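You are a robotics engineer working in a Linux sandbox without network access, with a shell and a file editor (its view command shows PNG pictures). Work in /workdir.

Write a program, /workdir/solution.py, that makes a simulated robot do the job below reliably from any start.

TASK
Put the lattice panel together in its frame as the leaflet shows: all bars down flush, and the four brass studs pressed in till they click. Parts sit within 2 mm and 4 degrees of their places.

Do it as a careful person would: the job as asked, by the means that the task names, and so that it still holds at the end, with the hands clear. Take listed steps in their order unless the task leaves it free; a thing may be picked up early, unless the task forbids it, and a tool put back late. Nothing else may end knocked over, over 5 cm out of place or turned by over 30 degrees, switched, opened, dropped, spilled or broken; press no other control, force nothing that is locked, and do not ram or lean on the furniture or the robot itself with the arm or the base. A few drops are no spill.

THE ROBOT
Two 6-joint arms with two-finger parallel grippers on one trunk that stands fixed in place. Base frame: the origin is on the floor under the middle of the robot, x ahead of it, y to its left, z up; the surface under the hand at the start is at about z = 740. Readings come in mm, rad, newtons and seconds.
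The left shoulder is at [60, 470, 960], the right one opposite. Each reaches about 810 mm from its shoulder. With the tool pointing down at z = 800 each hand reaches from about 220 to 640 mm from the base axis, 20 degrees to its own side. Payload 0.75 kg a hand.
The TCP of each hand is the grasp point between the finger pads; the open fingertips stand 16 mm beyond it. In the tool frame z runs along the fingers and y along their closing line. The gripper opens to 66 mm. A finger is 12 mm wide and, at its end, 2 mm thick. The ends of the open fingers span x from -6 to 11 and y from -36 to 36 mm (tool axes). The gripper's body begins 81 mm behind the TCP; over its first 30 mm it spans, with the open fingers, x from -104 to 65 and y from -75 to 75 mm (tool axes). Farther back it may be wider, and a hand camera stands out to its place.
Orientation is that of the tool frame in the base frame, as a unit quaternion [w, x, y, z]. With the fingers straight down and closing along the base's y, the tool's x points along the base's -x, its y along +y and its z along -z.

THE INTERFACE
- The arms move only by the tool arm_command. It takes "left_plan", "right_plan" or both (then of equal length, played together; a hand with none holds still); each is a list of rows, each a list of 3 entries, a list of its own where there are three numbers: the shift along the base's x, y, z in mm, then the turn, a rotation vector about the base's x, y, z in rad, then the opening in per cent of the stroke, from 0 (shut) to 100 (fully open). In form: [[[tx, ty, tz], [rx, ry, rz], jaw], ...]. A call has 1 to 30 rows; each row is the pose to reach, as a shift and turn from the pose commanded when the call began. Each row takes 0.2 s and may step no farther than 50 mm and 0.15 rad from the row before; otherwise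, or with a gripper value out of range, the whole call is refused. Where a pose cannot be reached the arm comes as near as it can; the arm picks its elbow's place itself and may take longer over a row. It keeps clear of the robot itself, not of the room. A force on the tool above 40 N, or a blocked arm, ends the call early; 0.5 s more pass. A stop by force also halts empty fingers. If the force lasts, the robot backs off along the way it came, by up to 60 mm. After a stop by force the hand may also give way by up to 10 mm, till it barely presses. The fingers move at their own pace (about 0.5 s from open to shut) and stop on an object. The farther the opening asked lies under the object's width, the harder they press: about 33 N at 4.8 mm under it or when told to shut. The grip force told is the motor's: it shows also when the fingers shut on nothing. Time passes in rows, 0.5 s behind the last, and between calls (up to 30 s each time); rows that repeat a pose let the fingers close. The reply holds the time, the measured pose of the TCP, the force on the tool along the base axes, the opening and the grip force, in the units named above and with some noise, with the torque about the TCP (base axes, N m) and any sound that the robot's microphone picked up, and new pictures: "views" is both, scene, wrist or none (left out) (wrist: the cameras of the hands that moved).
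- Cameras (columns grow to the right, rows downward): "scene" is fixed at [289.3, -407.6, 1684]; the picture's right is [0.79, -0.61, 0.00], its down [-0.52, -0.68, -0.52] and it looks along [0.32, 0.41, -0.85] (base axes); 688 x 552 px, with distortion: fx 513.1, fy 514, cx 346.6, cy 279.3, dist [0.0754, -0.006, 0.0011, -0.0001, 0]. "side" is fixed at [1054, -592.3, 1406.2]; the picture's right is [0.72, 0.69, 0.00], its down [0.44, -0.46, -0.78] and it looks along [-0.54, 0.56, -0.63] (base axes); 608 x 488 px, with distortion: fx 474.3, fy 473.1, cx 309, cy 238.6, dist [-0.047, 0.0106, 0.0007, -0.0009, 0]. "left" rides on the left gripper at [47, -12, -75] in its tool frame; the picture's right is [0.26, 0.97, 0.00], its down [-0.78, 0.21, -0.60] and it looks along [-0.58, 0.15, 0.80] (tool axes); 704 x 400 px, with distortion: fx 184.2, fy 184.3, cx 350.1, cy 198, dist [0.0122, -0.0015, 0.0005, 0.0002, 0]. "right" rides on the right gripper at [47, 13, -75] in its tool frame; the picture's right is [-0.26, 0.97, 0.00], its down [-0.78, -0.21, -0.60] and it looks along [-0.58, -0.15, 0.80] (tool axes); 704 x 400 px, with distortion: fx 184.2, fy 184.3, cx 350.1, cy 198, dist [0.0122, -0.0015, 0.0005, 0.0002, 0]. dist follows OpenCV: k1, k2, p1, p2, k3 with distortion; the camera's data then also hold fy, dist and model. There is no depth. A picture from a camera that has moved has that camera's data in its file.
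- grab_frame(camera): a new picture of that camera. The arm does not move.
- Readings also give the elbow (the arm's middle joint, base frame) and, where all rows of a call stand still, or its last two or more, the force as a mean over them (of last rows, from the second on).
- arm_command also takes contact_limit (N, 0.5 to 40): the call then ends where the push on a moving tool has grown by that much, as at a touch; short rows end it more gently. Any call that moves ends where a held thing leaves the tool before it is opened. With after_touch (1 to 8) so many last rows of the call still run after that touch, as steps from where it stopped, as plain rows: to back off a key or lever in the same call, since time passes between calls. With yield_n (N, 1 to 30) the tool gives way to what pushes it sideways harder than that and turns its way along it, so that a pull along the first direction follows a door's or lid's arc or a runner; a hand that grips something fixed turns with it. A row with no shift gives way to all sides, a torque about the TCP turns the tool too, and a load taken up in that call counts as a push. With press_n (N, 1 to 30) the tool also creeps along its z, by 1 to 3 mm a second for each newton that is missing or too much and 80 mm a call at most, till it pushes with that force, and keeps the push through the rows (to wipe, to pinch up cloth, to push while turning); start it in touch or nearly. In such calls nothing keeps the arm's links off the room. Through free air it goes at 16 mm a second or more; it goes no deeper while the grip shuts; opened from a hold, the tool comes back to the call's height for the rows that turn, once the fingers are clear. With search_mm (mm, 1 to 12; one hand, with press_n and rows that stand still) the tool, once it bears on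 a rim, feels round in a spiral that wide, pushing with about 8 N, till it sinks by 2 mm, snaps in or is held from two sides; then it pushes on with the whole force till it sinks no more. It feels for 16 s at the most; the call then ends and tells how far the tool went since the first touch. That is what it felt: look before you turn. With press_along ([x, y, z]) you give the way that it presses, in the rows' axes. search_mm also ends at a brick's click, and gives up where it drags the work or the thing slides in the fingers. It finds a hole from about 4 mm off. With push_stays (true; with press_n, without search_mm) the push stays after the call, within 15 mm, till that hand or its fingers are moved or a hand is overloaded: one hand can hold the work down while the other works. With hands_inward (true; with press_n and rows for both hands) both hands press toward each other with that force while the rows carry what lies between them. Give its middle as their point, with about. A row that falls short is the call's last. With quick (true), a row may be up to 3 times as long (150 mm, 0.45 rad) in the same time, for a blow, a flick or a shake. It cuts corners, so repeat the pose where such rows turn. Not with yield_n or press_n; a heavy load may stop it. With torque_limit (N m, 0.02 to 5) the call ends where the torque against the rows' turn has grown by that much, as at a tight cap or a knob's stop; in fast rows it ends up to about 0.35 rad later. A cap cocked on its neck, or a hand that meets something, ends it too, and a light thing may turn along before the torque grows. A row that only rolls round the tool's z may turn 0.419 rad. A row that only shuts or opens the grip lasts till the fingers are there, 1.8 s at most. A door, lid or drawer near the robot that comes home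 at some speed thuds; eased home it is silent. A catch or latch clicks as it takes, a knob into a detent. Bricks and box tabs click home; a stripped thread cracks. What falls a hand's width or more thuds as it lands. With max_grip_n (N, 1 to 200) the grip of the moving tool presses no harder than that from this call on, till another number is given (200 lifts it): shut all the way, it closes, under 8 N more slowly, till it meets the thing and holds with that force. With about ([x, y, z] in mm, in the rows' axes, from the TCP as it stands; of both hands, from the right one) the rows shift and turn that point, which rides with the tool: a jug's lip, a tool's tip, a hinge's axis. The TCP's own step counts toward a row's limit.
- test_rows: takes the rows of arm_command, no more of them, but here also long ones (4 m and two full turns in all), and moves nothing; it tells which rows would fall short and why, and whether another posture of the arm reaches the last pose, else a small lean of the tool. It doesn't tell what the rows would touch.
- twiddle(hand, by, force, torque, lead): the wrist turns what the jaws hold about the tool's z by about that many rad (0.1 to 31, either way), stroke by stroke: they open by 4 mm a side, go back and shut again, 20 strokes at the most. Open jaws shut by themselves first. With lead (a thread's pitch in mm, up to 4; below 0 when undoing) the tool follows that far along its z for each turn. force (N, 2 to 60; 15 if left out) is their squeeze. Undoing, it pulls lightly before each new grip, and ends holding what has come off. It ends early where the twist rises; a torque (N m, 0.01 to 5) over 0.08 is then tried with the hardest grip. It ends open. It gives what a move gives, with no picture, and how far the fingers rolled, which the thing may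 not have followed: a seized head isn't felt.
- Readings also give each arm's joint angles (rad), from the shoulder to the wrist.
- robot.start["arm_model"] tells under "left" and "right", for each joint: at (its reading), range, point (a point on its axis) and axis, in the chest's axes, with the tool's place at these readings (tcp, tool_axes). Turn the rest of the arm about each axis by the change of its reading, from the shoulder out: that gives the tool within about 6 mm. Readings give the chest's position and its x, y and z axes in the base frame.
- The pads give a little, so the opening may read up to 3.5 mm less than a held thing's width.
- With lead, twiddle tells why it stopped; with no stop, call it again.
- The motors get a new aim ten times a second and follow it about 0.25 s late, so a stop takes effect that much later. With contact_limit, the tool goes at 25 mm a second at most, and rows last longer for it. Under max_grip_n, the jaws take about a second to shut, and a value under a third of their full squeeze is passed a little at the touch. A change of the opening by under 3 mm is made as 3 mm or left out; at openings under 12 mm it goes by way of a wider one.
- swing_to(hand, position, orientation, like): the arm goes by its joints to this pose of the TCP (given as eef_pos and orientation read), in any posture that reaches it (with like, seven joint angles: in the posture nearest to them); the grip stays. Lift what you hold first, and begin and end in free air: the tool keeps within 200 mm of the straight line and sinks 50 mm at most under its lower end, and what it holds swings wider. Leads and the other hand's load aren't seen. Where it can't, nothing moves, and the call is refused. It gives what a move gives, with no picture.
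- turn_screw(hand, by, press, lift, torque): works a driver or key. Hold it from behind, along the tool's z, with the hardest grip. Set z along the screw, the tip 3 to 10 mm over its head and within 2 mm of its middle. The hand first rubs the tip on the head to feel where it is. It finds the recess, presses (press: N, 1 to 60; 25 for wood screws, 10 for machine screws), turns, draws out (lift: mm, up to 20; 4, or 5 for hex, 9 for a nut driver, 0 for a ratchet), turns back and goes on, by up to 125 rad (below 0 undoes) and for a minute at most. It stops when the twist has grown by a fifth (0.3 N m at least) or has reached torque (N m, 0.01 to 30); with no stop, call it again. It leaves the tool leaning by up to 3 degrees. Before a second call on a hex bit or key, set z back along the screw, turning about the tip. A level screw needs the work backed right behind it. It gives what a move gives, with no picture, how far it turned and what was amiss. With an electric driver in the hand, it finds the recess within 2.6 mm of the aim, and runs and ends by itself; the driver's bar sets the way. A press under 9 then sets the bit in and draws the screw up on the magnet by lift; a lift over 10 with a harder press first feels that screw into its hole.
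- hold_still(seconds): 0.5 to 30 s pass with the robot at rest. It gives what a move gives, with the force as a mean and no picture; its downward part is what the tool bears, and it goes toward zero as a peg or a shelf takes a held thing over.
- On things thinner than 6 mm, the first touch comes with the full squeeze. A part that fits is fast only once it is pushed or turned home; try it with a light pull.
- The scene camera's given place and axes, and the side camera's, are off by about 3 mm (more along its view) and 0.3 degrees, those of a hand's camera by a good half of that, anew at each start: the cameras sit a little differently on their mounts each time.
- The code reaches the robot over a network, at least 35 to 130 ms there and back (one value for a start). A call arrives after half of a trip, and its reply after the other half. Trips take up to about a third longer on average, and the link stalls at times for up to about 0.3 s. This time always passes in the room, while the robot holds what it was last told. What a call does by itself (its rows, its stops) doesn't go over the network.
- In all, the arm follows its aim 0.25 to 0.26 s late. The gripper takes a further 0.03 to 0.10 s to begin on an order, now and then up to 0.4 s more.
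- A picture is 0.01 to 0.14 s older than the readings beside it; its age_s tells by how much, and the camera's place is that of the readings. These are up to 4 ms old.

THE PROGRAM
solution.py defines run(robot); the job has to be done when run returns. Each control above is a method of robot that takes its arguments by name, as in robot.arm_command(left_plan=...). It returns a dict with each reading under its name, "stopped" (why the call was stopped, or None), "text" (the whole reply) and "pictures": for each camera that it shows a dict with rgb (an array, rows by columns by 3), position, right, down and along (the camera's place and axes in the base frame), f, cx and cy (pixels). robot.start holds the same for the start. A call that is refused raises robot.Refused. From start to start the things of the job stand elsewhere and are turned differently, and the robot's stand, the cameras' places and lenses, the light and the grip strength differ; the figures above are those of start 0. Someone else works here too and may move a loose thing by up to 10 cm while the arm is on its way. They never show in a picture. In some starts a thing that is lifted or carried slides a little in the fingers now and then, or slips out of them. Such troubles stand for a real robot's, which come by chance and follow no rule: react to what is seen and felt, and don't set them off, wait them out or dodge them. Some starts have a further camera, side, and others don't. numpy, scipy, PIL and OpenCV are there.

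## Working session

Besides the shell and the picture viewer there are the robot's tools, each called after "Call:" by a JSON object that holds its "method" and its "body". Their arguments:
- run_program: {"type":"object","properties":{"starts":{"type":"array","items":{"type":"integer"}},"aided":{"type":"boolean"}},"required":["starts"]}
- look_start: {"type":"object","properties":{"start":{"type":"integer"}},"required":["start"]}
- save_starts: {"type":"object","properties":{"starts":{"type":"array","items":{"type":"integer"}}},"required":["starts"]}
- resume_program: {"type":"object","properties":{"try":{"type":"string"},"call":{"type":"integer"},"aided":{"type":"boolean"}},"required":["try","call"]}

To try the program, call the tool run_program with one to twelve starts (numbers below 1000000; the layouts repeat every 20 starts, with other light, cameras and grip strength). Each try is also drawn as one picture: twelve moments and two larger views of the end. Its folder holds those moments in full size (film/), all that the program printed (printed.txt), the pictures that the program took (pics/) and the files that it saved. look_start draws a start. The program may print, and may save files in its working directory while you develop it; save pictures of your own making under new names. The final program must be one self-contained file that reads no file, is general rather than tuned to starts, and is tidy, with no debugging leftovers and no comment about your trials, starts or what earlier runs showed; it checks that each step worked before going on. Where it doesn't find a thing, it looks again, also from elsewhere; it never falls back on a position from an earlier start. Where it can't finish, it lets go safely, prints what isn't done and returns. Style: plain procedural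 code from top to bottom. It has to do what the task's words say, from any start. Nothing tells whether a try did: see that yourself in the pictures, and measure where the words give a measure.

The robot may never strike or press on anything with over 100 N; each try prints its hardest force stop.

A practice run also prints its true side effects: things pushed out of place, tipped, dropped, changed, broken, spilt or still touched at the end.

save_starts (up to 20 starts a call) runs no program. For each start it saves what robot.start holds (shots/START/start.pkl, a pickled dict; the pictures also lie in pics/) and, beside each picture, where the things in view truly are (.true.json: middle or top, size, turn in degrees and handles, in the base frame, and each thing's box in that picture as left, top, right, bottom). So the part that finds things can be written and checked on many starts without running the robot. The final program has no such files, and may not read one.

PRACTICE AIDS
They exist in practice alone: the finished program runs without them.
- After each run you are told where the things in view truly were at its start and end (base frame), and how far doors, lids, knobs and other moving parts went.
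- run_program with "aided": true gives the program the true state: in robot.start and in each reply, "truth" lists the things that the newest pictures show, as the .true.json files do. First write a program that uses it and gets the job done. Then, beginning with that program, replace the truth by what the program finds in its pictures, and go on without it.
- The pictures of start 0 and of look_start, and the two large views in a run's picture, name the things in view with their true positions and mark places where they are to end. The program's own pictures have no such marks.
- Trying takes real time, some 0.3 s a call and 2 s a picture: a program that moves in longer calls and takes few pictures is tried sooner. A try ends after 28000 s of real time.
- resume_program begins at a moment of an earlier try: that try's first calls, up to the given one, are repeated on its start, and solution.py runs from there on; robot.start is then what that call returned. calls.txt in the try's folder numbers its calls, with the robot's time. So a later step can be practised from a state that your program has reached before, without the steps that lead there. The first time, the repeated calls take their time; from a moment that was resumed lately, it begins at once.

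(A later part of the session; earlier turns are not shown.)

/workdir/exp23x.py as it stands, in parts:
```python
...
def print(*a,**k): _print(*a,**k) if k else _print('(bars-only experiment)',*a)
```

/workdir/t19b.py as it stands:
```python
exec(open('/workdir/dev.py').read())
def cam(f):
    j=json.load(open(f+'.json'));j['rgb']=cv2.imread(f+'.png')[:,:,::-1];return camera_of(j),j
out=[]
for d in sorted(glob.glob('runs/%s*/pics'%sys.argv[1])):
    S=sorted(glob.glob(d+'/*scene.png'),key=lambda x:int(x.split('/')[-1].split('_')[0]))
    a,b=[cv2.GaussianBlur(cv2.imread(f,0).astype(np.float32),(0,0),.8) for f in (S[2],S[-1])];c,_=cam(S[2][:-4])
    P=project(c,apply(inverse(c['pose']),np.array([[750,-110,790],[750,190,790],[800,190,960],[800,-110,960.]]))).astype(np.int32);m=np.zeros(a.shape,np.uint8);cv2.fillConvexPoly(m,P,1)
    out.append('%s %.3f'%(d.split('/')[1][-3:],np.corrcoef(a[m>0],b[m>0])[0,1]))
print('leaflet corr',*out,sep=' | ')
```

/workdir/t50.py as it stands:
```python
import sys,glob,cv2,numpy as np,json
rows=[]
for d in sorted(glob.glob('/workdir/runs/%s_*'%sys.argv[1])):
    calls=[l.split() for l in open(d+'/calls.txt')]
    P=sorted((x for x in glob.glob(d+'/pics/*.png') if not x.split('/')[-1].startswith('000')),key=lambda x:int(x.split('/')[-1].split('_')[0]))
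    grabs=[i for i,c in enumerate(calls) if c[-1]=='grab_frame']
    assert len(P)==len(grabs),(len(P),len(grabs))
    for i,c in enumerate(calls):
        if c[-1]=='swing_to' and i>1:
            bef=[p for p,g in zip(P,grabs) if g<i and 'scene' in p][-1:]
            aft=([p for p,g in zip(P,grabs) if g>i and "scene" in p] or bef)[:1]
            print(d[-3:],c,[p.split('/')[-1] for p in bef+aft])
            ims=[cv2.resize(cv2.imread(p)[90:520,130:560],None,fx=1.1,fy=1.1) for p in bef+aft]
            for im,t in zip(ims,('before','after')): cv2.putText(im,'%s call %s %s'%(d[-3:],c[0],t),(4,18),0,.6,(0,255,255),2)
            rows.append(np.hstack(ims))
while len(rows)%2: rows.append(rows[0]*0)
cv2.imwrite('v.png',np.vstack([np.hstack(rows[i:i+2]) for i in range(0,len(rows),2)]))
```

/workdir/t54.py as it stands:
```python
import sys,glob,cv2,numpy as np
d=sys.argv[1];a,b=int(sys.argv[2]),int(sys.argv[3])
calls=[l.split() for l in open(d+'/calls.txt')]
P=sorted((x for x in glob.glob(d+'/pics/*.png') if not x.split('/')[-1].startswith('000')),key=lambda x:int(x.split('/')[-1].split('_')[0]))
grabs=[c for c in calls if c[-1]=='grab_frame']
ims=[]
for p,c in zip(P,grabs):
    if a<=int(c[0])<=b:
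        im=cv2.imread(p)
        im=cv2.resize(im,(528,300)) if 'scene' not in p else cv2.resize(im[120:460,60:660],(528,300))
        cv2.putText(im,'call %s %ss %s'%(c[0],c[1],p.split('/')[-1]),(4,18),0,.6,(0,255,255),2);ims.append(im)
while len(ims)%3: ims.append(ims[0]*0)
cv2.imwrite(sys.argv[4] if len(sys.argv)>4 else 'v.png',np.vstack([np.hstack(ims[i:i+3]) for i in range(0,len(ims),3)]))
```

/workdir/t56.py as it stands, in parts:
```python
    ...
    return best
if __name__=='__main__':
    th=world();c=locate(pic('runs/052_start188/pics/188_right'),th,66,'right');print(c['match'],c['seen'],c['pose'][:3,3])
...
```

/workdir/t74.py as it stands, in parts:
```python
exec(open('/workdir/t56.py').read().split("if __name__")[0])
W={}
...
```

View /workdir/v.png

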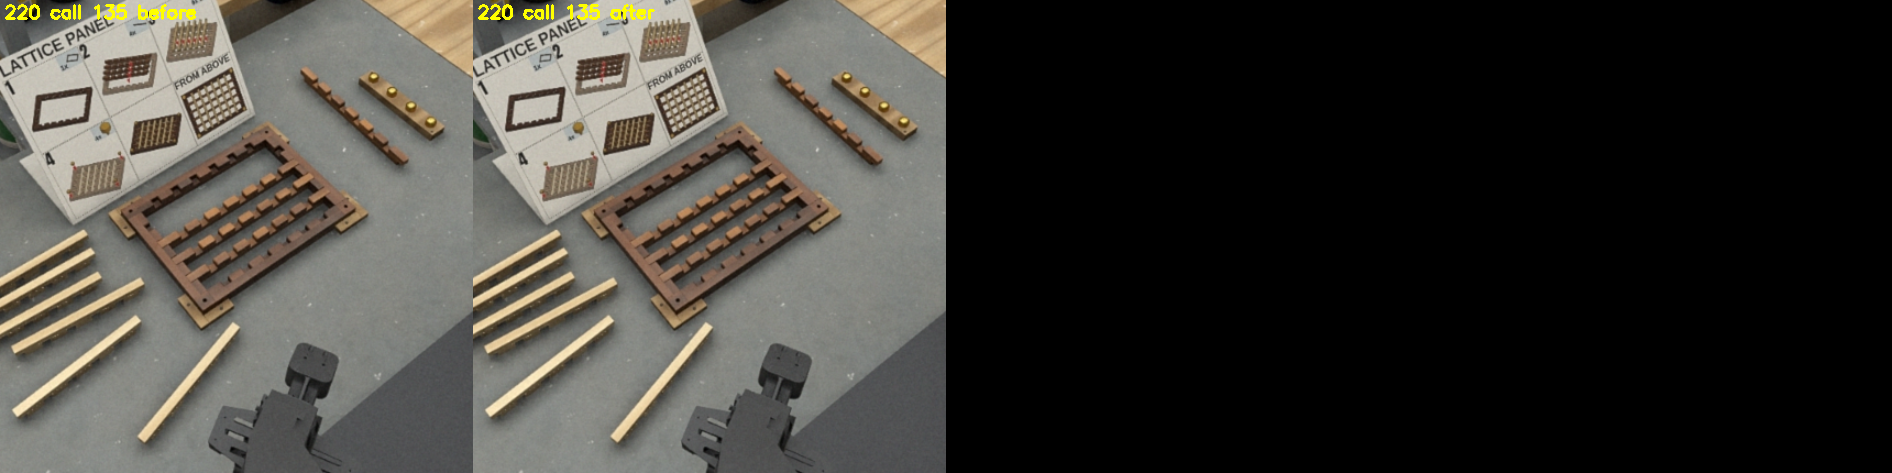

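Call:
{"method": "run_program", "body": {"starts": [224,225,226,227,228,229,230,231,232,233,234,235], "aided": false}}

```text
start 224: the program ran to its end; ended at 1048 s after 578 calls; force stops 0; side effects: none; picture: runs/068_start224/film.png
truly, at the start (base frame, mm): long teak bar middle [611.0, -187.0, 752.0], turned 2.0 degrees; long teak bar middle [582.0, -228.0, 752.0], turned 0.0 degrees; long teak bar middle [624.0, -277.0, 752.0], turned -1.0 degrees; long teak bar middle [595.0, -321.0, 752.0], turned -2.0 degrees; short ash bar middle [427.0, 374.0, 752.0], turned -80.0 degrees; short ash bar middle [491.0, 385.0, 752.0], turned -91.0 degrees; short ash bar middle [554.0, 401.0, 752.0], turned -82.0 degrees; short ash bar middle [619.0, 363.0, 752.0], turned -91.0 degrees; short ash bar middle [656.0, 364.0, 752.0], turned -91.0 degrees; short ash bar middle [726.0, 386.0, 752.0], turned -81.0 degrees; brass stud middle [509.0, -380.0, 758.0], turned -90.0 degrees; brass stud middle [561.0, -380.0, 758.0], turned -90.0 degrees; brass stud middle [613.0, -380.0, 758.0], turned -90.0 degrees; brass stud middle [665.0, -380.0, 758.0], turned -90.0 degrees; tool tray middle [395.0, -700.0, 757.0], turned -90.0 degrees; pocket level middle [467.0, -700.0, 760.0], turned -87.0 degrees
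truly, at the end (base frame, mm): long teak bar middle [509.0, 40.0, 752.0], turned 90.0 degrees; long teak bar middle [635.0, 40.0, 752.0], turned 90.0 degrees; long teak bar middle [593.0, 40.0, 752.0], turned 90.0 degrees; long teak bar middle [551.0, 40.0, 752.0], turned 90.0 degrees; short ash bar middle [572.0, 145.0, 752.0], turned 180.0 degrees; short ash bar middle [572.0, 103.0, 752.0], turned 0.0 degrees; short ash bar middle [572.0, 61.0, 752.0], turned 0.0 degrees; short ash bar middle [572.0, 19.0, 752.0], turned 0.0 degrees; short ash bar middle [572.0, -23.0, 752.0], turned 180.0 degrees; short ash bar middle [572.0, -65.0, 752.0], turned 180.0 degrees; brass stud middle [461.0, -113.0, 764.0], turned -92.0 degrees; brass stud middle [683.0, 193.0, 764.0], turned -62.0 degrees; brass stud middle [461.0, 193.0, 764.0], turned 16.0 degrees; brass stud middle [683.0, -113.0, 764.0], turned -29.0 degrees
Done: all bars are flush and the four studs have clicked.

start 225: the program ran to its end; ended at 1054 s after 597 calls; force stops 0; side effects: none; picture: runs/068_start225/film.png
truly, at the start (base frame, mm): long teak bar middle [577.0, -180.0, 752.0], turned 1.0 degrees; long teak bar middle [590.0, -223.0, 752.0], turned -1.0 degrees; long teak bar middle [477.0, -272.0, 752.0], turned -4.0 degrees; long teak bar middle [648.0, -321.0, 752.0], turned 2.0 degrees; short ash bar middle [363.0, 343.0, 752.0], turned -65.0 degrees; short ash bar middle [488.0, 355.0, 752.0], turned -97.0 degrees; short ash bar middle [546.0, 381.0, 752.0], turned -96.0 degrees; short ash bar middle [623.0, 415.0, 752.0], turned -89.0 degrees; short ash bar middle [656.0, 364.0, 752.0], turned -91.0 degrees; short ash bar middle [709.0, 424.0, 752.0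], turned -89.0 degrees; brass stud middle [509.0, -380.0, 758.0], turned -90.0 degrees; brass stud middle [561.0, -380.0, 758.0], turned -90.0 degrees; brass stud middle [613.0, -380.0, 758.0], turned -90.0 degrees; brass stud middle [665.0, -380.0, 758.0], turned -90.0 degrees; lattice frame middle [572.0, 40.0, 752.0], turned -90.0 degrees
truly, at the end (base frame, mm): long teak bar middle [509.0, 40.0, 752.0], turned 90.0 degrees; long teak bar middle [635.0, 41.0, 752.0], turned 90.0 degrees; long teak bar middle [551.0, 40.0, 752.0], turned 90.0 degrees; long teak bar middle [593.0, 40.0, 752.0], turned 90.0 degrees; short ash bar middle [572.0, 145.0, 752.0], turned -180.0 degrees; short ash bar middle [572.0, 103.0, 752.0], turned 0.0 degrees; short ash bar middle [572.0, 19.0, 752.0], turned 0.0 degrees; short ash bar middle [572.0, 61.0, 752.0], turned 0.0 degrees; short ash bar middle [572.0, -23.0, 752.0], turned -180.0 degrees; short ash bar middle [572.0, -64.0, 752.0], turned -180.0 degrees; brass stud middle [461.0, -113.0, 764.0], turned -15.0 degrees; brass stud middle [683.0, -112.0, 764.0], turned -26.0 degrees; brass stud middle [460.0, 193.0, 764.0], turned -75.0 degrees; brass stud middle [682.0, 194.0, 764.0], turned 15.0 degrees
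Done: all bars are flush and the four studs have clicked.

start 226: the program ran to its end; ended at 1087 s after 586 calls; force stops 0; side effects: none; picture: runs/068_start226/film.png
truly, at the start (base frame, mm): long teak bar middle [674.0, -183.0, 752.0], turned -5.0 degrees; long teak bar middle [632.0, -230.0, 752.0], turned 1.0 degrees; long teak bar middle [598.0, -269.0, 752.0], turned 0.0 degrees; long teak bar middle [568.0, -308.0, 752.0], turned -1.0 degrees; short ash bar middle [370.0, 310.0, 752.0], turned -112.0 degrees; short ash bar middle [477.0, 351.0, 752.0], turned -84.0 degrees; short ash bar middle [539.0, 332.0, 752.0], turned -96.0 degrees; short ash bar middle [589.0, 398.0, 752.0], turned -87.0 degrees; short ash bar middle [645.0, 354.0, 752.0], turned -89.0 degrees; short ash bar middle [686.0, 355.0, 752.0], turned -85.0 degrees; brass stud middle [509.0, -380.0, 758.0], turned -90.0 degrees; brass stud middle [561.0, -380.0, 758.0], turned -90.0 degrees; brass stud middle [613.0, -380.0, 758.0], turned -90.0 degrees; brass stud middle [665.0, -380.0, 758.0], turned -90.0 degrees; tool tray middle [395.0, -700.0, 757.0], turned -90.0 degrees; pocket level middle [467.0, -700.0, 760.0], turned -87.0 degrees
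truly, at the end (base frame, mm): long teak bar middle [509.0, 40.0, 752.0], turned 90.0 degrees; long teak bar middle [593.0, 40.0, 752.0], turned 90.0 degrees; long teak bar middle [551.0, 40.0, 752.0], turned 90.0 degrees; long teak bar middle [635.0, 40.0, 752.0], turned 90.0 degrees; short ash bar middle [572.0, 145.0, 752.0], turned 0.0 degrees; short ash bar middle [572.0, 61.0, 752.0], turned 0.0 degrees; short ash bar middle [572.0, 19.0, 752.0], turned 0.0 degrees; short ash bar middle [572.0, 103.0, 752.0], turned 0.0 degrees; short ash bar middle [572.0, -23.0, 752.0], turned 180.0 degrees; short ash bar middle [571.0, -65.0, 752.0], turned 180.0 degrees; brass stud middle [460.0, -112.0, 764.0], turned -16.0 degrees; brass stud middle [684.0, 193.0, 764.0], turned 0.0 degrees; brass stud middle [462.0, 194.0, 764.0], turned -90.0 degrees; brass stud middle [682.0, -113.0, 764.0], turned -120.0 degrees
Done: all bars are flush and the four studs have clicked.

start 227: the program ran to its end; ended at 1009 s after 569 calls; force stops 0; side effects: none; picture: runs/068_start227/film.png
truly, at the start (base frame, mm): long teak bar middle [638.0, -182.0, 752.0], turned 0.0 degrees; long teak bar middle [605.0, -237.0, 752.0], turned 2.0 degrees; long teak bar middle [625.0, -278.0, 752.0], turned 3.0 degrees; long teak bar middle [603.0, -325.0, 752.0], turned -3.0 degrees; short ash bar middle [368.0, 316.0, 752.0], turned -91.0 degrees; short ash bar middle [483.0, 405.0, 752.0], turned -81.0 degrees; short ash bar middle [576.0, 371.0, 752.0], turned -91.0 degrees; short ash bar middle [615.0, 356.0, 752.0], turned -86.0 degrees; short ash bar middle [659.0, 387.0, 752.0], turned -90.0 degrees; short ash bar middle [701.0, 405.0, 752.0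], turned -92.0 degrees; brass stud middle [509.0, -380.0, 758.0], turned -90.0 degrees; brass stud middle [561.0, -380.0, 758.0], turned -90.0 degrees; brass stud middle [613.0, -380.0, 758.0], turned -90.0 degrees; brass stud middle [665.0, -380.0, 758.0], turned -90.0 degrees; lattice frame middle [572.0, 40.0, 752.0], turned -90.0 degrees
truly, at the end (base frame, mm): long teak bar middle [509.0, 40.0, 752.0], turned 90.0 degrees; long teak bar middle [551.0, 40.0, 752.0], turned 90.0 degrees; long teak bar middle [593.0, 40.0, 752.0], turned 90.0 degrees; long teak bar middle [635.0, 40.0, 752.0], turned 90.0 degrees; short ash bar middle [572.0, 145.0, 752.0], turned 0.0 degrees; short ash bar middle [572.0, 19.0, 752.0], turned 180.0 degrees; short ash bar middle [572.0, 61.0, 752.0], turned 180.0 degrees; short ash bar middle [572.0, 103.0, 752.0], turned 0.0 degrees; short ash bar middle [572.0, -23.0, 752.0], turned 180.0 degrees; short ash bar middle [572.0, -65.0, 752.0], turned 180.0 degrees; brass stud middle [461.0, -112.0, 764.0], turned -105.0 degrees; brass stud middle [683.0, -113.0, 764.0], turned -149.0 degrees; brass stud middle [683.0, 193.0, 764.0], turned -1.0 degrees; brass stud middle [461.0, 194.0, 764.0], turned -91.0 degrees
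Done: all bars are flush and the four studs have clicked.

start 228: the program ran to its end; ended at 1077 s after 581 calls; force stops 0; side effects: none; picture: runs/068_start228/film.png
truly, at the start (base frame, mm): long teak bar middle [597.0, -187.0, 752.0], turned -1.0 degrees; long teak bar middle [590.0, -231.0, 752.0], turned 0.0 degrees; long teak bar middle [587.0, -278.0, 752.0], turned 2.0 degrees; long teak bar middle [564.0, -332.0, 752.0], turned -1.0 degrees; short ash bar middle [388.0, 359.0, 752.0], turned -105.0 degrees; short ash bar middle [482.0, 397.0, 752.0], turned -82.0 degrees; short ash bar middle [551.0, 391.0, 752.0], turned -78.0 degrees; short ash bar middle [620.0, 382.0, 752.0], turned -92.0 degrees; short ash bar middle [665.0, 367.0, 752.0], turned -90.0 degrees; short ash bar middle [703.0, 367.0, 752.0], turned -92.0 degrees; brass stud middle [509.0, -380.0, 758.0], turned -90.0 degrees; brass stud middle [561.0, -380.0, 758.0], turned -90.0 degrees; brass stud middle [613.0, -380.0, 758.0], turned -90.0 degrees; brass stud middle [665.0, -380.0, 758.0], turned -90.0 degrees; lattice frame middle [572.0, 40.0, 752.0], turned -90.0 degrees
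truly, at the end (base frame, mm): long teak bar middle [509.0, 41.0, 752.0], turned 90.0 degrees; long teak bar middle [550.0, 41.0, 752.0], turned 90.0 degrees; long teak bar middle [635.0, 40.0, 752.0], turned 90.0 degrees; long teak bar middle [593.0, 41.0, 752.0], turned 90.0 degrees; short ash bar middle [572.0, 146.0, 752.0], turned 0.0 degrees; short ash bar middle [572.0, 103.0, 752.0], turned 0.0 degrees; short ash bar middle [571.0, 20.0, 752.0], turned 0.0 degrees; short ash bar middle [572.0, 62.0, 752.0], turned 0.0 degrees; short ash bar middle [571.0, -22.0, 752.0], turned 180.0 degrees; short ash bar middle [571.0, -64.0, 752.0], turned 180.0 degrees; brass stud middle [460.0, -112.0, 764.0], turned -14.0 degrees; brass stud middle [683.0, 193.0, 764.0], turned -1.0 degrees; brass stud middle [461.0, 194.0, 764.0], turned 12.0 degrees; brass stud middle [682.0, -113.0, 764.0], turned -121.0 degrees
Done: all bars are flush and the four studs have clicked.

start 229: the program ran to its end; ended at 1094 s after 588 calls; force stops 0; side effects: none; picture: runs/068_start229/film.png
truly, at the start (base frame, mm): long teak bar middle [619.0, -172.0, 752.0], turned 2.0 degrees; long teak bar middle [611.0, -232.0, 752.0], turned 2.0 degrees; long teak bar middle [575.0, -276.0, 752.0], turned 1.0 degrees; long teak bar middle [617.0, -322.0, 752.0], turned -4.0 degrees; short ash bar middle [354.0, 349.0, 752.0], turned -73.0 degrees; short ash bar middle [474.0, 406.0, 752.0], turned -105.0 degrees; short ash bar middle [557.0, 334.0, 752.0], turned -97.0 degrees; short ash bar middle [613.0, 360.0, 752.0], turned -90.0 degrees; short ash bar middle [647.0, 371.0, 752.0], turned -91.0 degrees; short ash bar middle [696.0, 430.0, 752.0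], turned -89.0 degrees; brass stud middle [509.0, -380.0, 758.0], turned -90.0 degrees; brass stud middle [561.0, -380.0, 758.0], turned -90.0 degrees; brass stud middle [613.0, -380.0, 758.0], turned -90.0 degrees; brass stud middle [665.0, -380.0, 758.0], turned -90.0 degrees; lattice frame middle [572.0, 40.0, 752.0], turned -90.0 degrees
truly, at the end (base frame, mm): long teak bar middle [509.0, 41.0, 752.0], turned 90.0 degrees; long teak bar middle [593.0, 40.0, 752.0], turned 90.0 degrees; long teak bar middle [551.0, 41.0, 752.0], turned 90.0 degrees; long teak bar middle [635.0, 40.0, 752.0], turned 90.0 degrees; short ash bar middle [572.0, 145.0, 752.0], turned 180.0 degrees; short ash bar middle [572.0, 103.0, 752.0], turned 180.0 degrees; short ash bar middle [571.0, 19.0, 752.0], turned 0.0 degrees; short ash bar middle [572.0, 61.0, 752.0], turned 0.0 degrees; short ash bar middle [571.0, -23.0, 752.0], turned 180.0 degrees; short ash bar middle [571.0, -64.0, 752.0], turned 180.0 degrees; brass stud middle [460.0, -112.0, 764.0], turned -91.0 degrees; brass stud middle [683.0, 193.0, 764.0], turned -15.0 degrees; brass stud middle [461.0, 194.0, 764.0], turned 16.0 degrees; brass stud middle [682.0, -113.0, 764.0], turned -105.0 degrees
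Done: all bars are flush and the four studs have clicked.

start 230: the program ran to its end; ended at 1249 s after 670 calls; force stops 0; side effects: none; picture: runs/068_start230/film.png
truly, at the start (base frame, mm): long teak bar middle [578.0, -183.0, 752.0], turned 3.0 degrees; long teak bar middle [596.0, -234.0, 752.0], turned -2.0 degrees; long teak bar middle [592.0, -278.0, 752.0], turned -2.0 degrees; long teak bar middle [482.0, -328.0, 752.0], turned -3.0 degrees; short ash bar middle [380.0, 331.0, 752.0], turned -102.0 degrees; short ash bar middle [482.0, 418.0, 752.0], turned -74.0 degrees; short ash bar middle [567.0, 373.0, 752.0], turned -91.0 degrees; short ash bar middle [608.0, 361.0, 752.0], turned -96.0 degrees; short ash bar middle [667.0, 373.0, 752.0], turned -88.0 degrees; short ash bar middle [740.0, 397.0, 752.0], turned -96.0 degrees; brass stud middle [509.0, -380.0, 758.0], turned -90.0 degrees; brass stud middle [561.0, -380.0, 758.0], turned -90.0 degrees; brass stud middle [613.0, -380.0, 758.0], turned -90.0 degrees; brass stud middle [665.0, -380.0, 758.0], turned -90.0 degrees; lattice frame middle [572.0, 40.0, 752.0], turned -90.0 degrees
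truly, at the end (base frame, mm): long teak bar middle [510.0, 41.0, 752.0], turned 90.0 degrees; long teak bar middle [552.0, 41.0, 752.0], turned -90.0 degrees; long teak bar middle [594.0, 40.0, 752.0], turned 90.0 degrees; long teak bar middle [636.0, 40.0, 752.0], turned 90.0 degrees; short ash bar middle [573.0, 146.0, 752.0], turned 0.0 degrees; short ash bar middle [573.0, 61.0, 752.0], turned 0.0 degrees; short ash bar middle [573.0, 19.0, 752.0], turned 0.0 degrees; short ash bar middle [572.0, 103.0, 752.0], turned 0.0 degrees; short ash bar middle [573.0, -23.0, 752.0], turned 180.0 degrees; short ash bar middle [573.0, -65.0, 752.0], turned 0.0 degrees; brass stud middle [461.0, -112.0, 764.0], turned -12.0 degrees; brass stud middle [462.0, 194.0, 764.0], turned 45.0 degrees; brass stud middle [683.0, -113.0, 764.0], turned -15.0 degrees; brass stud middle [684.0, 193.0, 764.0], turned 15.0 degrees
Done: all bars are flush and the four studs have clicked.

start 231: the program ran to its end; ended at 1065 s after 562 calls; force stops 0; side effects: none; picture: runs/068_start231/film.png
truly, at the start (base frame, mm): long teak bar middle [624.0, -188.0, 752.0], turned -3.0 degrees; long teak bar middle [588.0, -236.0, 752.0], turned -3.0 degrees; long teak bar middle [612.0, -274.0, 752.0], turned 0.0 degrees; long teak bar middle [502.0, -326.0, 752.0], turned 2.0 degrees; short ash bar middle [378.0, 309.0, 752.0], turned -114.0 degrees; short ash bar middle [491.0, 340.0, 752.0], turned -74.0 degrees; short ash bar middle [575.0, 343.0, 752.0], turned -89.0 degrees; short ash bar middle [613.0, 363.0, 752.0], turned -88.0 degrees; short ash bar middle [650.0, 349.0, 752.0], turned -91.0 degrees; short ash bar middle [709.0, 385.0, 752.0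], turned -80.0 degrees; brass stud middle [509.0, -380.0, 758.0], turned -90.0 degrees; brass stud middle [561.0, -380.0, 758.0], turned -90.0 degrees; brass stud middle [613.0, -380.0, 758.0], turned -90.0 degrees; brass stud middle [665.0, -380.0, 758.0], turned -90.0 degrees; lattice frame middle [572.0, 40.0, 752.0], turned -90.0 degrees
truly, at the end (base frame, mm): long teak bar middle [508.0, 39.0, 752.0], turned 90.0 degrees; long teak bar middle [550.0, 39.0, 752.0], turned 90.0 degrees; long teak bar middle [592.0, 39.0, 752.0], turned 90.0 degrees; long teak bar middle [634.0, 39.0, 752.0], turned 90.0 degrees; short ash bar middle [571.0, 144.0, 752.0], turned 0.0 degrees; short ash bar middle [571.0, 60.0, 752.0], turned 0.0 degrees; short ash bar middle [571.0, 102.0, 752.0], turned 0.0 degrees; short ash bar middle [571.0, 18.0, 752.0], turned 0.0 degrees; short ash bar middle [571.0, -24.0, 752.0], turned -180.0 degrees; short ash bar middle [571.0, -65.0, 752.0], turned 180.0 degrees; brass stud middle [461.0, -113.0, 764.0], turned -16.0 degrees; brass stud middle [683.0, -113.0, 764.0], turned -136.0 degrees; brass stud middle [682.0, 193.0, 764.0], turned 5.0 degrees; brass stud middle [460.0, 193.0, 764.0], turned -90.0 degrees
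Done: all bars are flush and the four studs have clicked.

start 232: the program ran to its end; ended at 1042 s after 559 calls; force stops 0; side effects: none; picture: runs/068_start232/film.png
truly, at the start (base frame, mm): long teak bar middle [597.0, -175.0, 752.0], turned 3.0 degrees; long teak bar middle [590.0, -217.0, 752.0], turned 2.0 degrees; long teak bar middle [603.0, -277.0, 752.0], turned 3.0 degrees; long teak bar middle [593.0, -320.0, 752.0], turned -1.0 degrees; short ash bar middle [441.0, 394.0, 752.0], turned -93.0 degrees; short ash bar middle [500.0, 380.0, 752.0], turned -83.0 degrees; short ash bar middle [569.0, 340.0, 752.0], turned -85.0 degrees; short ash bar middle [610.0, 376.0, 752.0], turned -88.0 degrees; short ash bar middle [659.0, 357.0, 752.0], turned -94.0 degrees; short ash bar middle [706.0, 420.0, 752.0], turned -93.0 degrees; brass stud middle [509.0, -380.0, 758.0], turned -90.0 degrees; brass stud middle [561.0, -380.0, 758.0], turned -90.0 degrees; brass stud middle [613.0, -380.0, 758.0], turned -90.0 degrees; brass stud middle [665.0, -380.0, 758.0], turned -90.0 degrees; tool tray middle [395.0, -700.0, 757.0], turned -90.0 degrees; pocket level middle [467.0, -700.0, 760.0], turned -87.0 degrees
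truly, at the end (base frame, mm): long teak bar middle [509.0, 40.0, 752.0], turned 90.0 degrees; long teak bar middle [551.0, 40.0, 752.0], turned 90.0 degrees; long teak bar middle [635.0, 40.0, 752.0], turned 90.0 degrees; long teak bar middle [593.0, 40.0, 752.0], turned 90.0 degrees; short ash bar middle [572.0, 145.0, 752.0], turned 0.0 degrees; short ash bar middle [572.0, 103.0, 752.0], turned 0.0 degrees; short ash bar middle [572.0, 61.0, 752.0], turned 0.0 degrees; short ash bar middle [572.0, 19.0, 752.0], turned 0.0 degrees; short ash bar middle [572.0, -23.0, 752.0], turned 180.0 degrees; short ash bar middle [572.0, -65.0, 752.0], turned 180.0 degrees; brass stud middle [460.0, -112.0, 764.0], turned -13.0 degrees; brass stud middle [461.0, 194.0, 764.0], turned 17.0 degrees; brass stud middle [682.0, -113.0, 764.0], turned -16.0 degrees; brass stud middle [683.0, 193.0, 764.0], turned 12.0 degrees
Done: all bars are flush and the four studs have clicked.

start 233: the program ran to its end; ended at 1058 s after 593 calls; force stops 0; side effects: none; picture: runs/068_start233/film.png
truly, at the start (base frame, mm): long teak bar middle [612.0, -179.0, 752.0], turned 0.0 degrees; long teak bar middle [582.0, -233.0, 752.0], turned -3.0 degrees; long teak bar middle [604.0, -277.0, 752.0], turned 1.0 degrees; long teak bar middle [558.0, -326.0, 752.0], turned -5.0 degrees; short ash bar middle [449.0, 370.0, 752.0], turned -87.0 degrees; short ash bar middle [513.0, 331.0, 752.0], turned -84.0 degrees; short ash bar middle [565.0, 399.0, 752.0], turned -88.0 degrees; short ash bar middle [616.0, 356.0, 752.0], turned -92.0 degrees; short ash bar middle [660.0, 354.0, 752.0], turned -89.0 degrees; short ash bar middle [701.0, 399.0, 752.0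], turned -91.0 degrees; brass stud middle [509.0, -380.0, 758.0], turned -90.0 degrees; brass stud middle [561.0, -380.0, 758.0], turned -90.0 degrees; brass stud middle [613.0, -380.0, 758.0], turned -90.0 degrees; brass stud middle [665.0, -380.0, 758.0], turned -90.0 degrees; tool tray middle [395.0, -700.0, 757.0], turned -90.0 degrees; pocket level middle [467.0, -700.0, 760.0], turned -87.0 degrees
truly, at the end (base frame, mm): long teak bar middle [509.0, 40.0, 752.0], turned 90.0 degrees; long teak bar middle [551.0, 40.0, 752.0], turned 90.0 degrees; long teak bar middle [593.0, 40.0, 752.0], turned 90.0 degrees; long teak bar middle [635.0, 40.0, 752.0], turned 90.0 degrees; short ash bar middle [573.0, 145.0, 752.0], turned 0.0 degrees; short ash bar middle [572.0, 19.0, 752.0], turned 0.0 degrees; short ash bar middle [572.0, 103.0, 752.0], turned 0.0 degrees; short ash bar middle [572.0, 61.0, 752.0], turned 0.0 degrees; short ash bar middle [572.0, -23.0, 752.0], turned 180.0 degrees; short ash bar middle [572.0, -65.0, 752.0], turned 180.0 degrees; brass stud middle [461.0, -113.0, 764.0], turned -14.0 degrees; brass stud middle [683.0, -113.0, 764.0], turned -16.0 degrees; brass stud middle [462.0, 193.0, 764.0], turned -75.0 degrees; brass stud middle [684.0, 193.0, 764.0], turned 15.0 degrees
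Done: all bars are flush and the four studs have clicked.

start 234: the program ran to its end; ended at 1090 s after 616 calls; force stops 0; side effects: none; picture: runs/068_start234/film.png
truly, at the start (base frame, mm): long teak bar middle [558.0, -176.0, 752.0], turned 4.0 degrees; long teak bar middle [635.0, -238.0, 752.0], turned -1.0 degrees; long teak bar middle [610.0, -279.0, 752.0], turned -1.0 degrees; long teak bar middle [594.0, -329.0, 752.0], turned -1.0 degrees; short ash bar middle [348.0, 281.0, 752.0], turned -128.0 degrees; short ash bar middle [466.0, 352.0, 752.0], turned -82.0 degrees; short ash bar middle [542.0, 413.0, 752.0], turned -84.0 degrees; short ash bar middle [599.0, 422.0, 752.0], turned -83.0 degrees; short ash bar middle [660.0, 374.0, 752.0], turned -94.0 degrees; short ash bar middle [723.0, 389.0, 752.0], turned -77.0 degrees; brass stud middle [509.0, -380.0, 758.0], turned -90.0 degrees; brass stud middle [561.0, -380.0, 758.0], turned -90.0 degrees; brass stud middle [613.0, -380.0, 758.0], turned -90.0 degrees; brass stud middle [665.0, -380.0, 758.0], turned -90.0 degrees; lattice frame middle [572.0, 40.0, 752.0], turned -90.0 degrees
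truly, at the end (base frame, mm): long teak bar middle [593.0, 39.0, 752.0], turned 90.0 degrees; long teak bar middle [635.0, 39.0, 752.0], turned 90.0 degrees; long teak bar middle [509.0, 40.0, 752.0], turned 90.0 degrees; long teak bar middle [551.0, 40.0, 752.0], turned 90.0 degrees; short ash bar middle [573.0, 145.0, 752.0], turned 0.0 degrees; short ash bar middle [572.0, 61.0, 752.0], turned 0.0 degrees; short ash bar middle [572.0, 103.0, 752.0], turned 0.0 degrees; short ash bar middle [572.0, 19.0, 752.0], turned 0.0 degrees; short ash bar middle [572.0, -23.0, 752.0], turned 180.0 degrees; short ash bar middle [572.0, -65.0, 752.0], turned 180.0 degrees; brass stud middle [460.0, -113.0, 764.0], turned -104.0 degrees; brass stud middle [462.0, 193.0, 764.0], turned 1.0 degrees; brass stud middle [684.0, 192.0, 764.0], turned 4.0 degrees; brass stud middle [682.0, -114.0, 764.0], turned -43.0 degrees
Done: all bars are flush and the four studs have clicked.

start 235: the program ran to its end; ended at 1044 s after 579 calls; force stops 0; side effects: none; picture: runs/068_start235/film.png
truly, at the start (base frame, mm): long teak bar middle [679.0, -186.0, 752.0], turned -3.0 degrees; long teak bar middle [589.0, -235.0, 752.0], turned -2.0 degrees; long teak bar middle [612.0, -274.0, 752.0], turned 1.0 degrees; long teak bar middle [598.0, -328.0, 752.0], turned 2.0 degrees; short ash bar middle [382.0, 284.0, 752.0], turned -81.0 degrees; short ash bar middle [521.0, 402.0, 752.0], turned -97.0 degrees; short ash bar middle [571.0, 374.0, 752.0], turned -93.0 degrees; short ash bar middle [613.0, 365.0, 752.0], turned -86.0 degrees; short ash bar middle [658.0, 374.0, 752.0], turned -89.0 degrees; short ash bar middle [711.0, 399.0, 752.0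], turned -90.0 degrees; brass stud middle [509.0, -380.0, 758.0], turned -90.0 degrees; brass stud middle [561.0, -380.0, 758.0], turned -90.0 degrees; brass stud middle [613.0, -380.0, 758.0], turned -90.0 degrees; brass stud middle [665.0, -380.0, 758.0], turned -90.0 degrees; tool tray middle [395.0, -700.0, 757.0], turned -90.0 degrees; pocket level middle [467.0, -700.0, 760.0], turned -87.0 degrees
truly, at the end (base frame, mm): long teak bar middle [509.0, 40.0, 752.0], turned 90.0 degrees; long teak bar middle [551.0, 40.0, 752.0], turned 90.0 degrees; long teak bar middle [635.0, 40.0, 752.0], turned 90.0 degrees; long teak bar middle [593.0, 40.0, 752.0], turned 90.0 degrees; short ash bar middle [572.0, 145.0, 752.0], turned 180.0 degrees; short ash bar middle [572.0, 19.0, 752.0], turned 0.0 degrees; short ash bar middle [572.0, 61.0, 752.0], turned 180.0 degrees; short ash bar middle [572.0, 103.0, 752.0], turned 0.0 degrees; short ash bar middle [572.0, -23.0, 752.0], turned 180.0 degrees; short ash bar middle [572.0, -65.0, 752.0], turned 180.0 degrees; brass stud middle [461.0, -113.0, 764.0], turned -90.0 degrees; brass stud middle [683.0, 193.0, 764.0], turned 6.0 degrees; brass stud middle [461.0, 193.0, 764.0], turned -90.0 degrees; brass stud middle [683.0, -113.0, 764.0], turned -105.0 degrees
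Done: all bars are flush and the four studs have clicked.
```

```bash
cd /workdir && python3 t19b.py 068; python3 t50.py 068; cmp solution.py bak/final_067.py && echo same
```

```text
leaflet corr | 224 1.000 | 225 1.000 | 226 1.000 | 227 0.999 | 228 1.000 | 229 1.000 | 230 0.999 | 231 1.000 | 232 0.999 | 233 1.000 | 234 1.000 | 235 1.000
230 ['57', '126.3', 's', 'swing_to'] ['057_scene.png', '078_scene.png']
235 ['138', '279.5', 's', 'swing_to'] ['158_scene.png', '172_scene.png']
same
```

View /workdir/v.png

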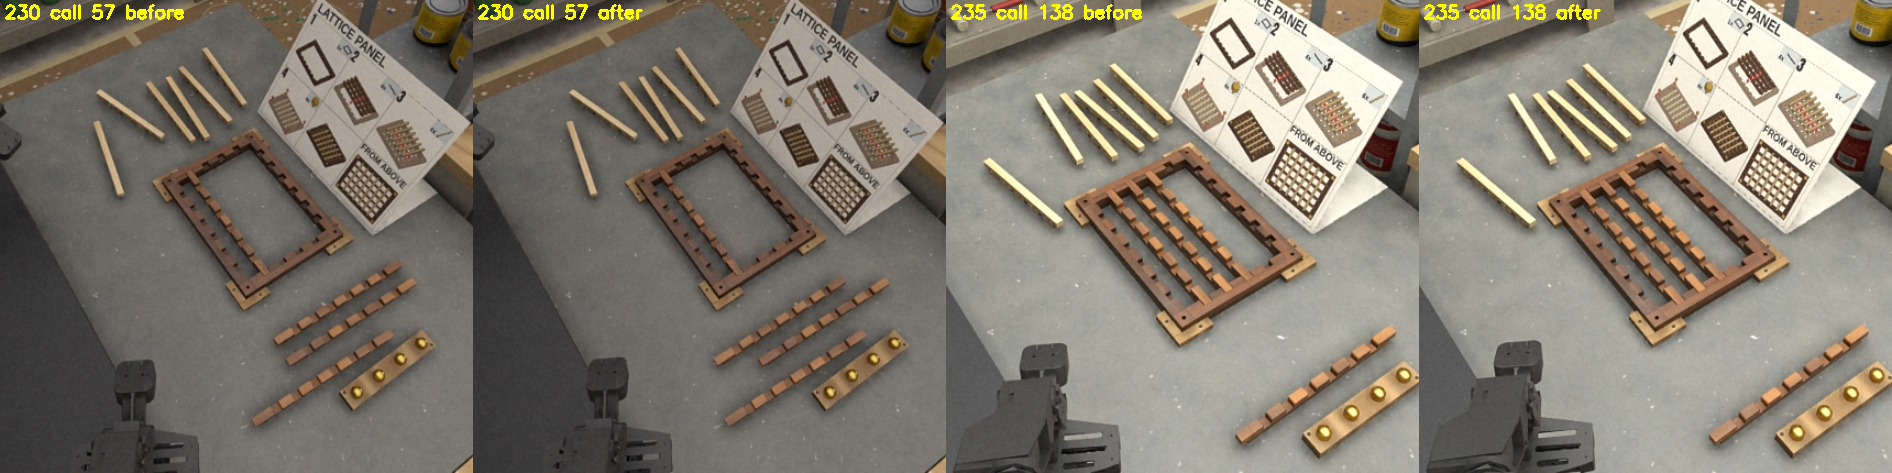

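```bash
cd /workdir && sed -n 44,72p runs/068_start230/calls.txt | tr '\n' ';'; echo; sed -n 124,142p runs/068_start235/calls.txt | tr '\n' ';'; echo; sed -n 121,140p runs/067_start220/calls.txt | tr '\n' ';'; python3 t54.py runs/068_start230 42 76 v2.png; grep -n "swing_to" -B12 -A12 src/30_arms.py | sed -n 1,90p
python3 - <<'E'
exec(open('/workdir/t56.py').read().split("if __name__")[0])
ims=[]
for d in sorted(glob.glob('runs/06[78]_*')):
    F=sorted(glob.glob(d+'/film/*'))
    if d.endswith('212'): print(F)
    im=cv2.imread(d+'/film.png')[600:1000,70:570];im=cv2.resize(im,(375,300));cv2.putText(im,d[-3:],(4,20),0,.7,(0,255,255),2);ims.append(im)
cv2.imwrite('v3.png',np.vstack([np.hstack(ims[i:i+6]) for i in range(0,24,6)]))
E
```

```text
44 106.6 s arm_command;45 106.7 s grab_frame;46 111.2 s arm_command;47 111.3 s grab_frame;48 113.7 s arm_command;49 115.1 s arm_command;50 116.3 s arm_command;51 117.5 s arm_command;52 118.8 s arm_command;53 120.2 s arm_command;54 121.8 s arm_command;55 123.2 s arm_command;56 125.5 s arm_command;57 126.3 s swing_to;58 127.5 s arm_command;59 129.1 s arm_command;60 130.5 s arm_command;61 134.3 s arm_command;62 134.4 s grab_frame;63 141.6 s grab_frame;64 146.1 s arm_command;65 146.2 s grab_frame;66 149.0 s arm_command;67 150.4 s arm_command;68 151.7 s arm_command;69 153.2 s arm_command;70 154.5 s arm_command;71 155.7 s arm_command;72 156.9 s arm_command;
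124 249.8 s arm_command;125 251.0 s arm_command;126 252.1 s arm_command;127 253.3 s arm_command;128 254.6 s arm_command;129 256.0 s arm_command;130 260.1 s arm_command;131 260.2 s grab_frame;132 272.4 s arm_command;133 272.4 s grab_frame;134 274.8 s arm_command;135 276.1 s arm_command;136 277.3 s arm_command;137 278.8 s arm_command;138 279.5 s swing_to;139 280.9 s arm_command;140 282.1 s arm_command;141 283.4 s arm_command;142 284.8 s arm_command;
121 253.3 s grab_frame;122 256.8 s arm_command;123 258.2 s arm_command;124 259.5 s arm_command;125 262.9 s arm_command;126 263.0 s grab_frame;127 267.7 s arm_command;128 267.8 s grab_frame;129 272.9 s arm_command;130 273.0 s grab_frame;131 275.5 s arm_command;132 276.9 s arm_command;133 278.1 s arm_command;134 279.9 s arm_command;135 280.7 s swing_to;136 282.1 s arm_command;137 284.1 s arm_command;138 285.5 s arm_command;139 286.9 s arm_command;140 291.1 s arm_command;116-    weights = np.array([3.0, 3.0, 3.0, 800.0, 800.0, 800.0])
117-    arm["joints"] = joints + damped_step(jacobian * weights[:, None], weights * difference(arm["read"], pose), 1e6)
118-    arm["gap"], arm["force"] = reply[arm["hand"] + "_opening"], np.array(reply[arm["hand"] + "_contact_force"])
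119-
120-
121-def take_control(arm):
122-    """Give the arm an aim that is known, where it stands: rows are told from the last aim."""
123-    arm["aim"] = arm["joints"] - sag(arm, arm["joints"])
124-    pose, like = forward(arm, arm["aim"])[0], np.zeros(7)
125-    like[arm["used"]] = arm["aim"]
126-    x, y, z, w = Rotation.from_matrix(pose[:3, :3]).as_quat()
127-    with suppress(arm["robot"].Refused):
128:        take_reading(arm, arm["robot"].swing_to(hand=arm["hand"], position=pose[:3, 3].tolist(),
129-                                                orientation=[w, x, y, z], like=like.tolist()))
130-
131-
132-def rows_between(arm, start, goal, speed):
133-    """Joint angles on the way from start to goal, no more than one row's step apart."""
134-    marks = [forward(arm, start + (goal - start) * share)[0] for share in (0, 0.5, 1)]
135-    step = 2 * np.max([np.abs(difference(a, b)) for a, b in zip(marks, marks[1:])], axis=0)
136-    count = int(np.ceil(max(length(step[:3]) / speed, length(step[3:]) / (0.003 * max(speed, 36)), 0.01)))
137-    return list(start + (goal - start) * np.arange(1, count + 1)[:, None] / count)
138-
139-
140-def send(arm, aims, opening=None):
['runs/067_start212/film/00_0s.png', 'runs/067_start212/film/01_64s.png', 'runs/067_start212/film/02_109s.png', 'runs/067_start212/film/03_172s.png', 'runs/067_start212/film/04_257s.png', 'runs/067_start212/film/05_372s.png', 'runs/067_start212/film/06_475s.png', 'runs/067_start212/film/07_578s.png', 'runs/067_start212/film/08_666s.png', 'runs/067_start212/film/09_779s.png', 'runs/067_start212/film/10_935s.png', 'runs/067_start212/film/11_1086s.png']
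```

View /workdir/v2.png

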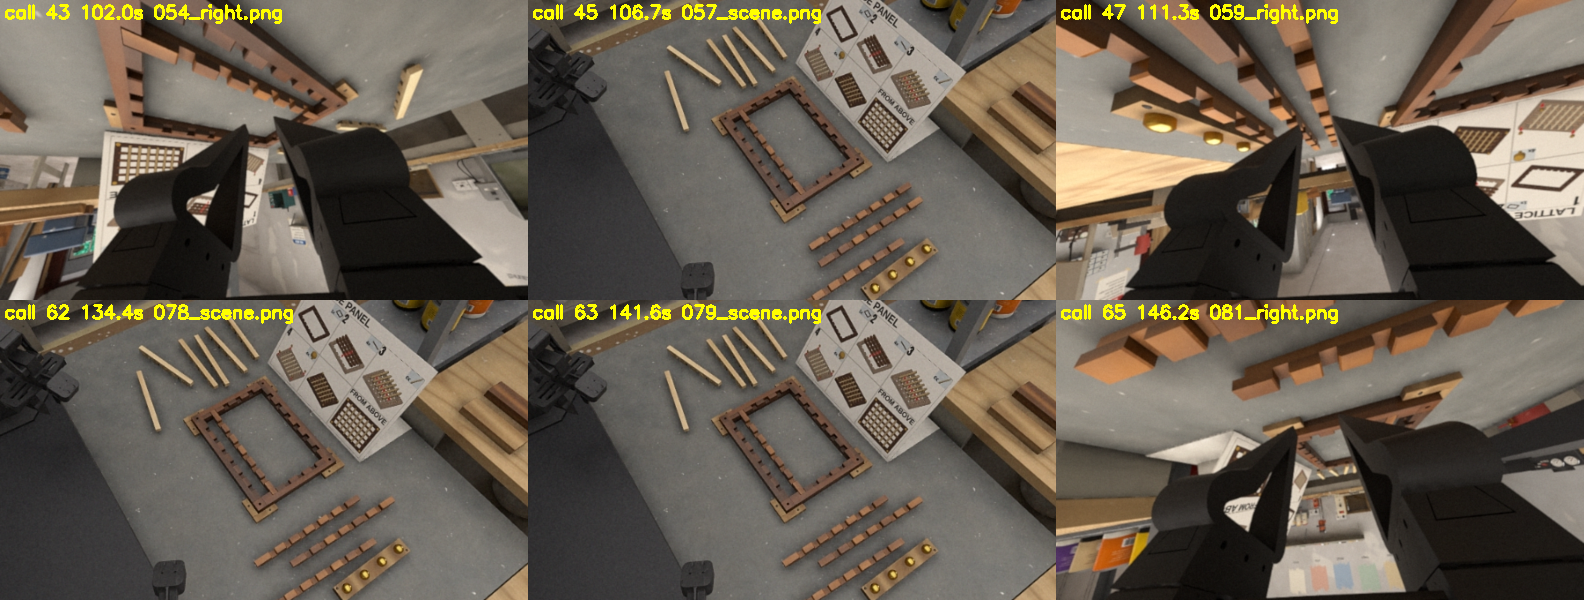

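```bash
cd /workdir && cat > solution.py <<'E'
def run(robot):
    s = robot.start
    print("stopped:", s.get("stopped"), "| openings", s["left_opening"], s["right_opening"], "| z", s["left_eef_pos"][2], s["right_eef_pos"][2])
E
```

```text
(no output)
```

Call:
{"method": "resume_program", "body": {"try": "068_start235", "call": 137}}

```text
start 235: the program ran to its end; ended at 279 s after 0 calls; force stops 0; side effects: none; picture: runs/069_start235/film.png
truly, at the start (base frame, mm): long teak bar middle [679.0, -186.0, 752.0], turned -3.0 degrees; long teak bar middle [589.0, -235.0, 752.0], turned -2.0 degrees; long teak bar middle [612.0, -274.0, 752.0], turned 1.0 degrees; long teak bar middle [598.0, -328.0, 752.0], turned 2.0 degrees; short ash bar middle [382.0, 284.0, 752.0], turned -81.0 degrees; short ash bar middle [521.0, 402.0, 752.0], turned -97.0 degrees; short ash bar middle [571.0, 374.0, 752.0], turned -93.0 degrees; short ash bar middle [613.0, 365.0, 752.0], turned -86.0 degrees; short ash bar middle [658.0, 374.0, 752.0], turned -89.0 degrees; short ash bar middle [711.0, 399.0, 752.0], turned -90.0 degrees; brass stud middle [509.0, -380.0, 758.0], turned -90.0 degrees; brass stud middle [561.0, -380.0, 758.0], turned -90.0 degrees; brass stud middle [613.0, -380.0, 758.0], turned -90.0 degrees; brass stud middle [665.0, -380.0, 758.0], turned -90.0 degrees; tool tray middle [395.0, -700.0, 757.0], turned -90.0 degrees; pocket level middle [467.0, -700.0, 760.0], turned -87.0 degrees
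truly, at the end (base frame, mm): long teak bar middle [508.0, 39.0, 752.0], turned 90.0 degrees; long teak bar middle [550.0, 39.0, 752.0], turned 90.0 degrees; long teak bar middle [560.0, -316.0, 752.0], turned 1.0 degrees; long teak bar middle [592.0, 39.0, 752.0], turned 90.0 degrees; short ash bar middle [382.0, 284.0, 752.0], turned -81.0 degrees; short ash bar middle [521.0, 402.0, 752.0], turned -97.0 degrees; short ash bar middle [571.0, 374.0, 752.0], turned -93.0 degrees; short ash bar middle [613.0, 365.0, 752.0], turned -86.0 degrees; short ash bar middle [658.0, 374.0, 752.0], turned -89.0 degrees; short ash bar middle [711.0, 399.0, 752.0], turned -90.0 degrees; brass stud middle [509.0, -380.0, 758.0], turned -90.0 degrees; brass stud middle [561.0, -380.0, 758.0], turned -90.0 degrees; brass stud middle [613.0, -380.0, 758.0], turned -90.0 degrees; brass stud middle [665.0, -380.0, 758.0], turned -90.0 degrees; lattice frame middle [571.0, 39.0, 752.0], turned -90.0 degrees; pocket level middle [467.0, -700.0, 760.0], turned -87.0 degrees
stopped: stopped in row 4 (right hand): the held thing left the tool; the commanded pose is now the measured one | openings 34.4 0.0 | z 931.2 783.8
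```

Call:
{"method": "resume_program", "body": {"try": "067_start220", "call": 134}}

```text
start 220: the program ran to its end; ended at 280 s after 0 calls; force stops 0; side effects: none; picture: runs/070_start220/film.png
truly, at the start (base frame, mm): long teak bar middle [702.0, -189.0, 752.0], turned 3.0 degrees; long teak bar middle [606.0, -230.0, 752.0], turned -1.0 degrees; long teak bar middle [622.0, -280.0, 752.0], turned -2.0 degrees; long teak bar middle [629.0, -328.0, 752.0], turned -4.0 degrees; short ash bar middle [369.0, 285.0, 752.0], turned -75.0 degrees; short ash bar middle [491.0, 403.0, 752.0], turned -85.0 degrees; short ash bar middle [563.0, 361.0, 752.0], turned -95.0 degrees; short ash bar middle [612.0, 410.0, 752.0], turned -93.0 degrees; short ash bar middle [656.0, 396.0, 752.0], turned -91.0 degrees; short ash bar middle [692.0, 386.0, 752.0], turned -90.0 degrees; brass stud middle [509.0, -380.0, 758.0], turned -90.0 degrees; brass stud middle [561.0, -380.0, 758.0], turned -90.0 degrees; brass stud middle [613.0, -380.0, 758.0], turned -90.0 degrees; brass stud middle [665.0, -380.0, 758.0], turned -90.0 degrees; tool tray middle [395.0, -700.0, 757.0], turned -90.0 degrees; pocket level middle [467.0, -700.0, 760.0], turned -87.0 degrees
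truly, at the end (base frame, mm): long teak bar middle [509.0, 39.0, 752.0], turned 90.0 degrees; long teak bar middle [551.0, 39.0, 752.0], turned 90.0 degrees; long teak bar middle [621.0, -281.0, 752.0], turned -2.0 degrees; long teak bar middle [593.0, 39.0, 752.0], turned 90.0 degrees; short ash bar middle [369.0, 285.0, 752.0], turned -75.0 degrees; short ash bar middle [491.0, 403.0, 752.0], turned -85.0 degrees; short ash bar middle [563.0, 361.0, 752.0], turned -95.0 degrees; short ash bar middle [612.0, 410.0, 752.0], turned -93.0 degrees; short ash bar middle [656.0, 396.0, 752.0], turned -91.0 degrees; short ash bar middle [692.0, 386.0, 752.0], turned -90.0 degrees; brass stud middle [509.0, -380.0, 758.0], turned -90.0 degrees; brass stud middle [561.0, -380.0, 758.0], turned -90.0 degrees; brass stud middle [613.0, -380.0, 758.0], turned -90.0 degrees; brass stud middle [665.0, -380.0, 758.0], turned -90.0 degrees; lattice frame middle [572.0, 39.0, 752.0], turned -90.0 degrees; pine test piece middle [1020.0, -290.0, 862.0], turned 90.0 degrees
stopped: stopped in row 4 (right hand): the held thing left the tool; the commanded pose is now the measured one | openings 34.2 0.0 | z 928.9 785.1
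```

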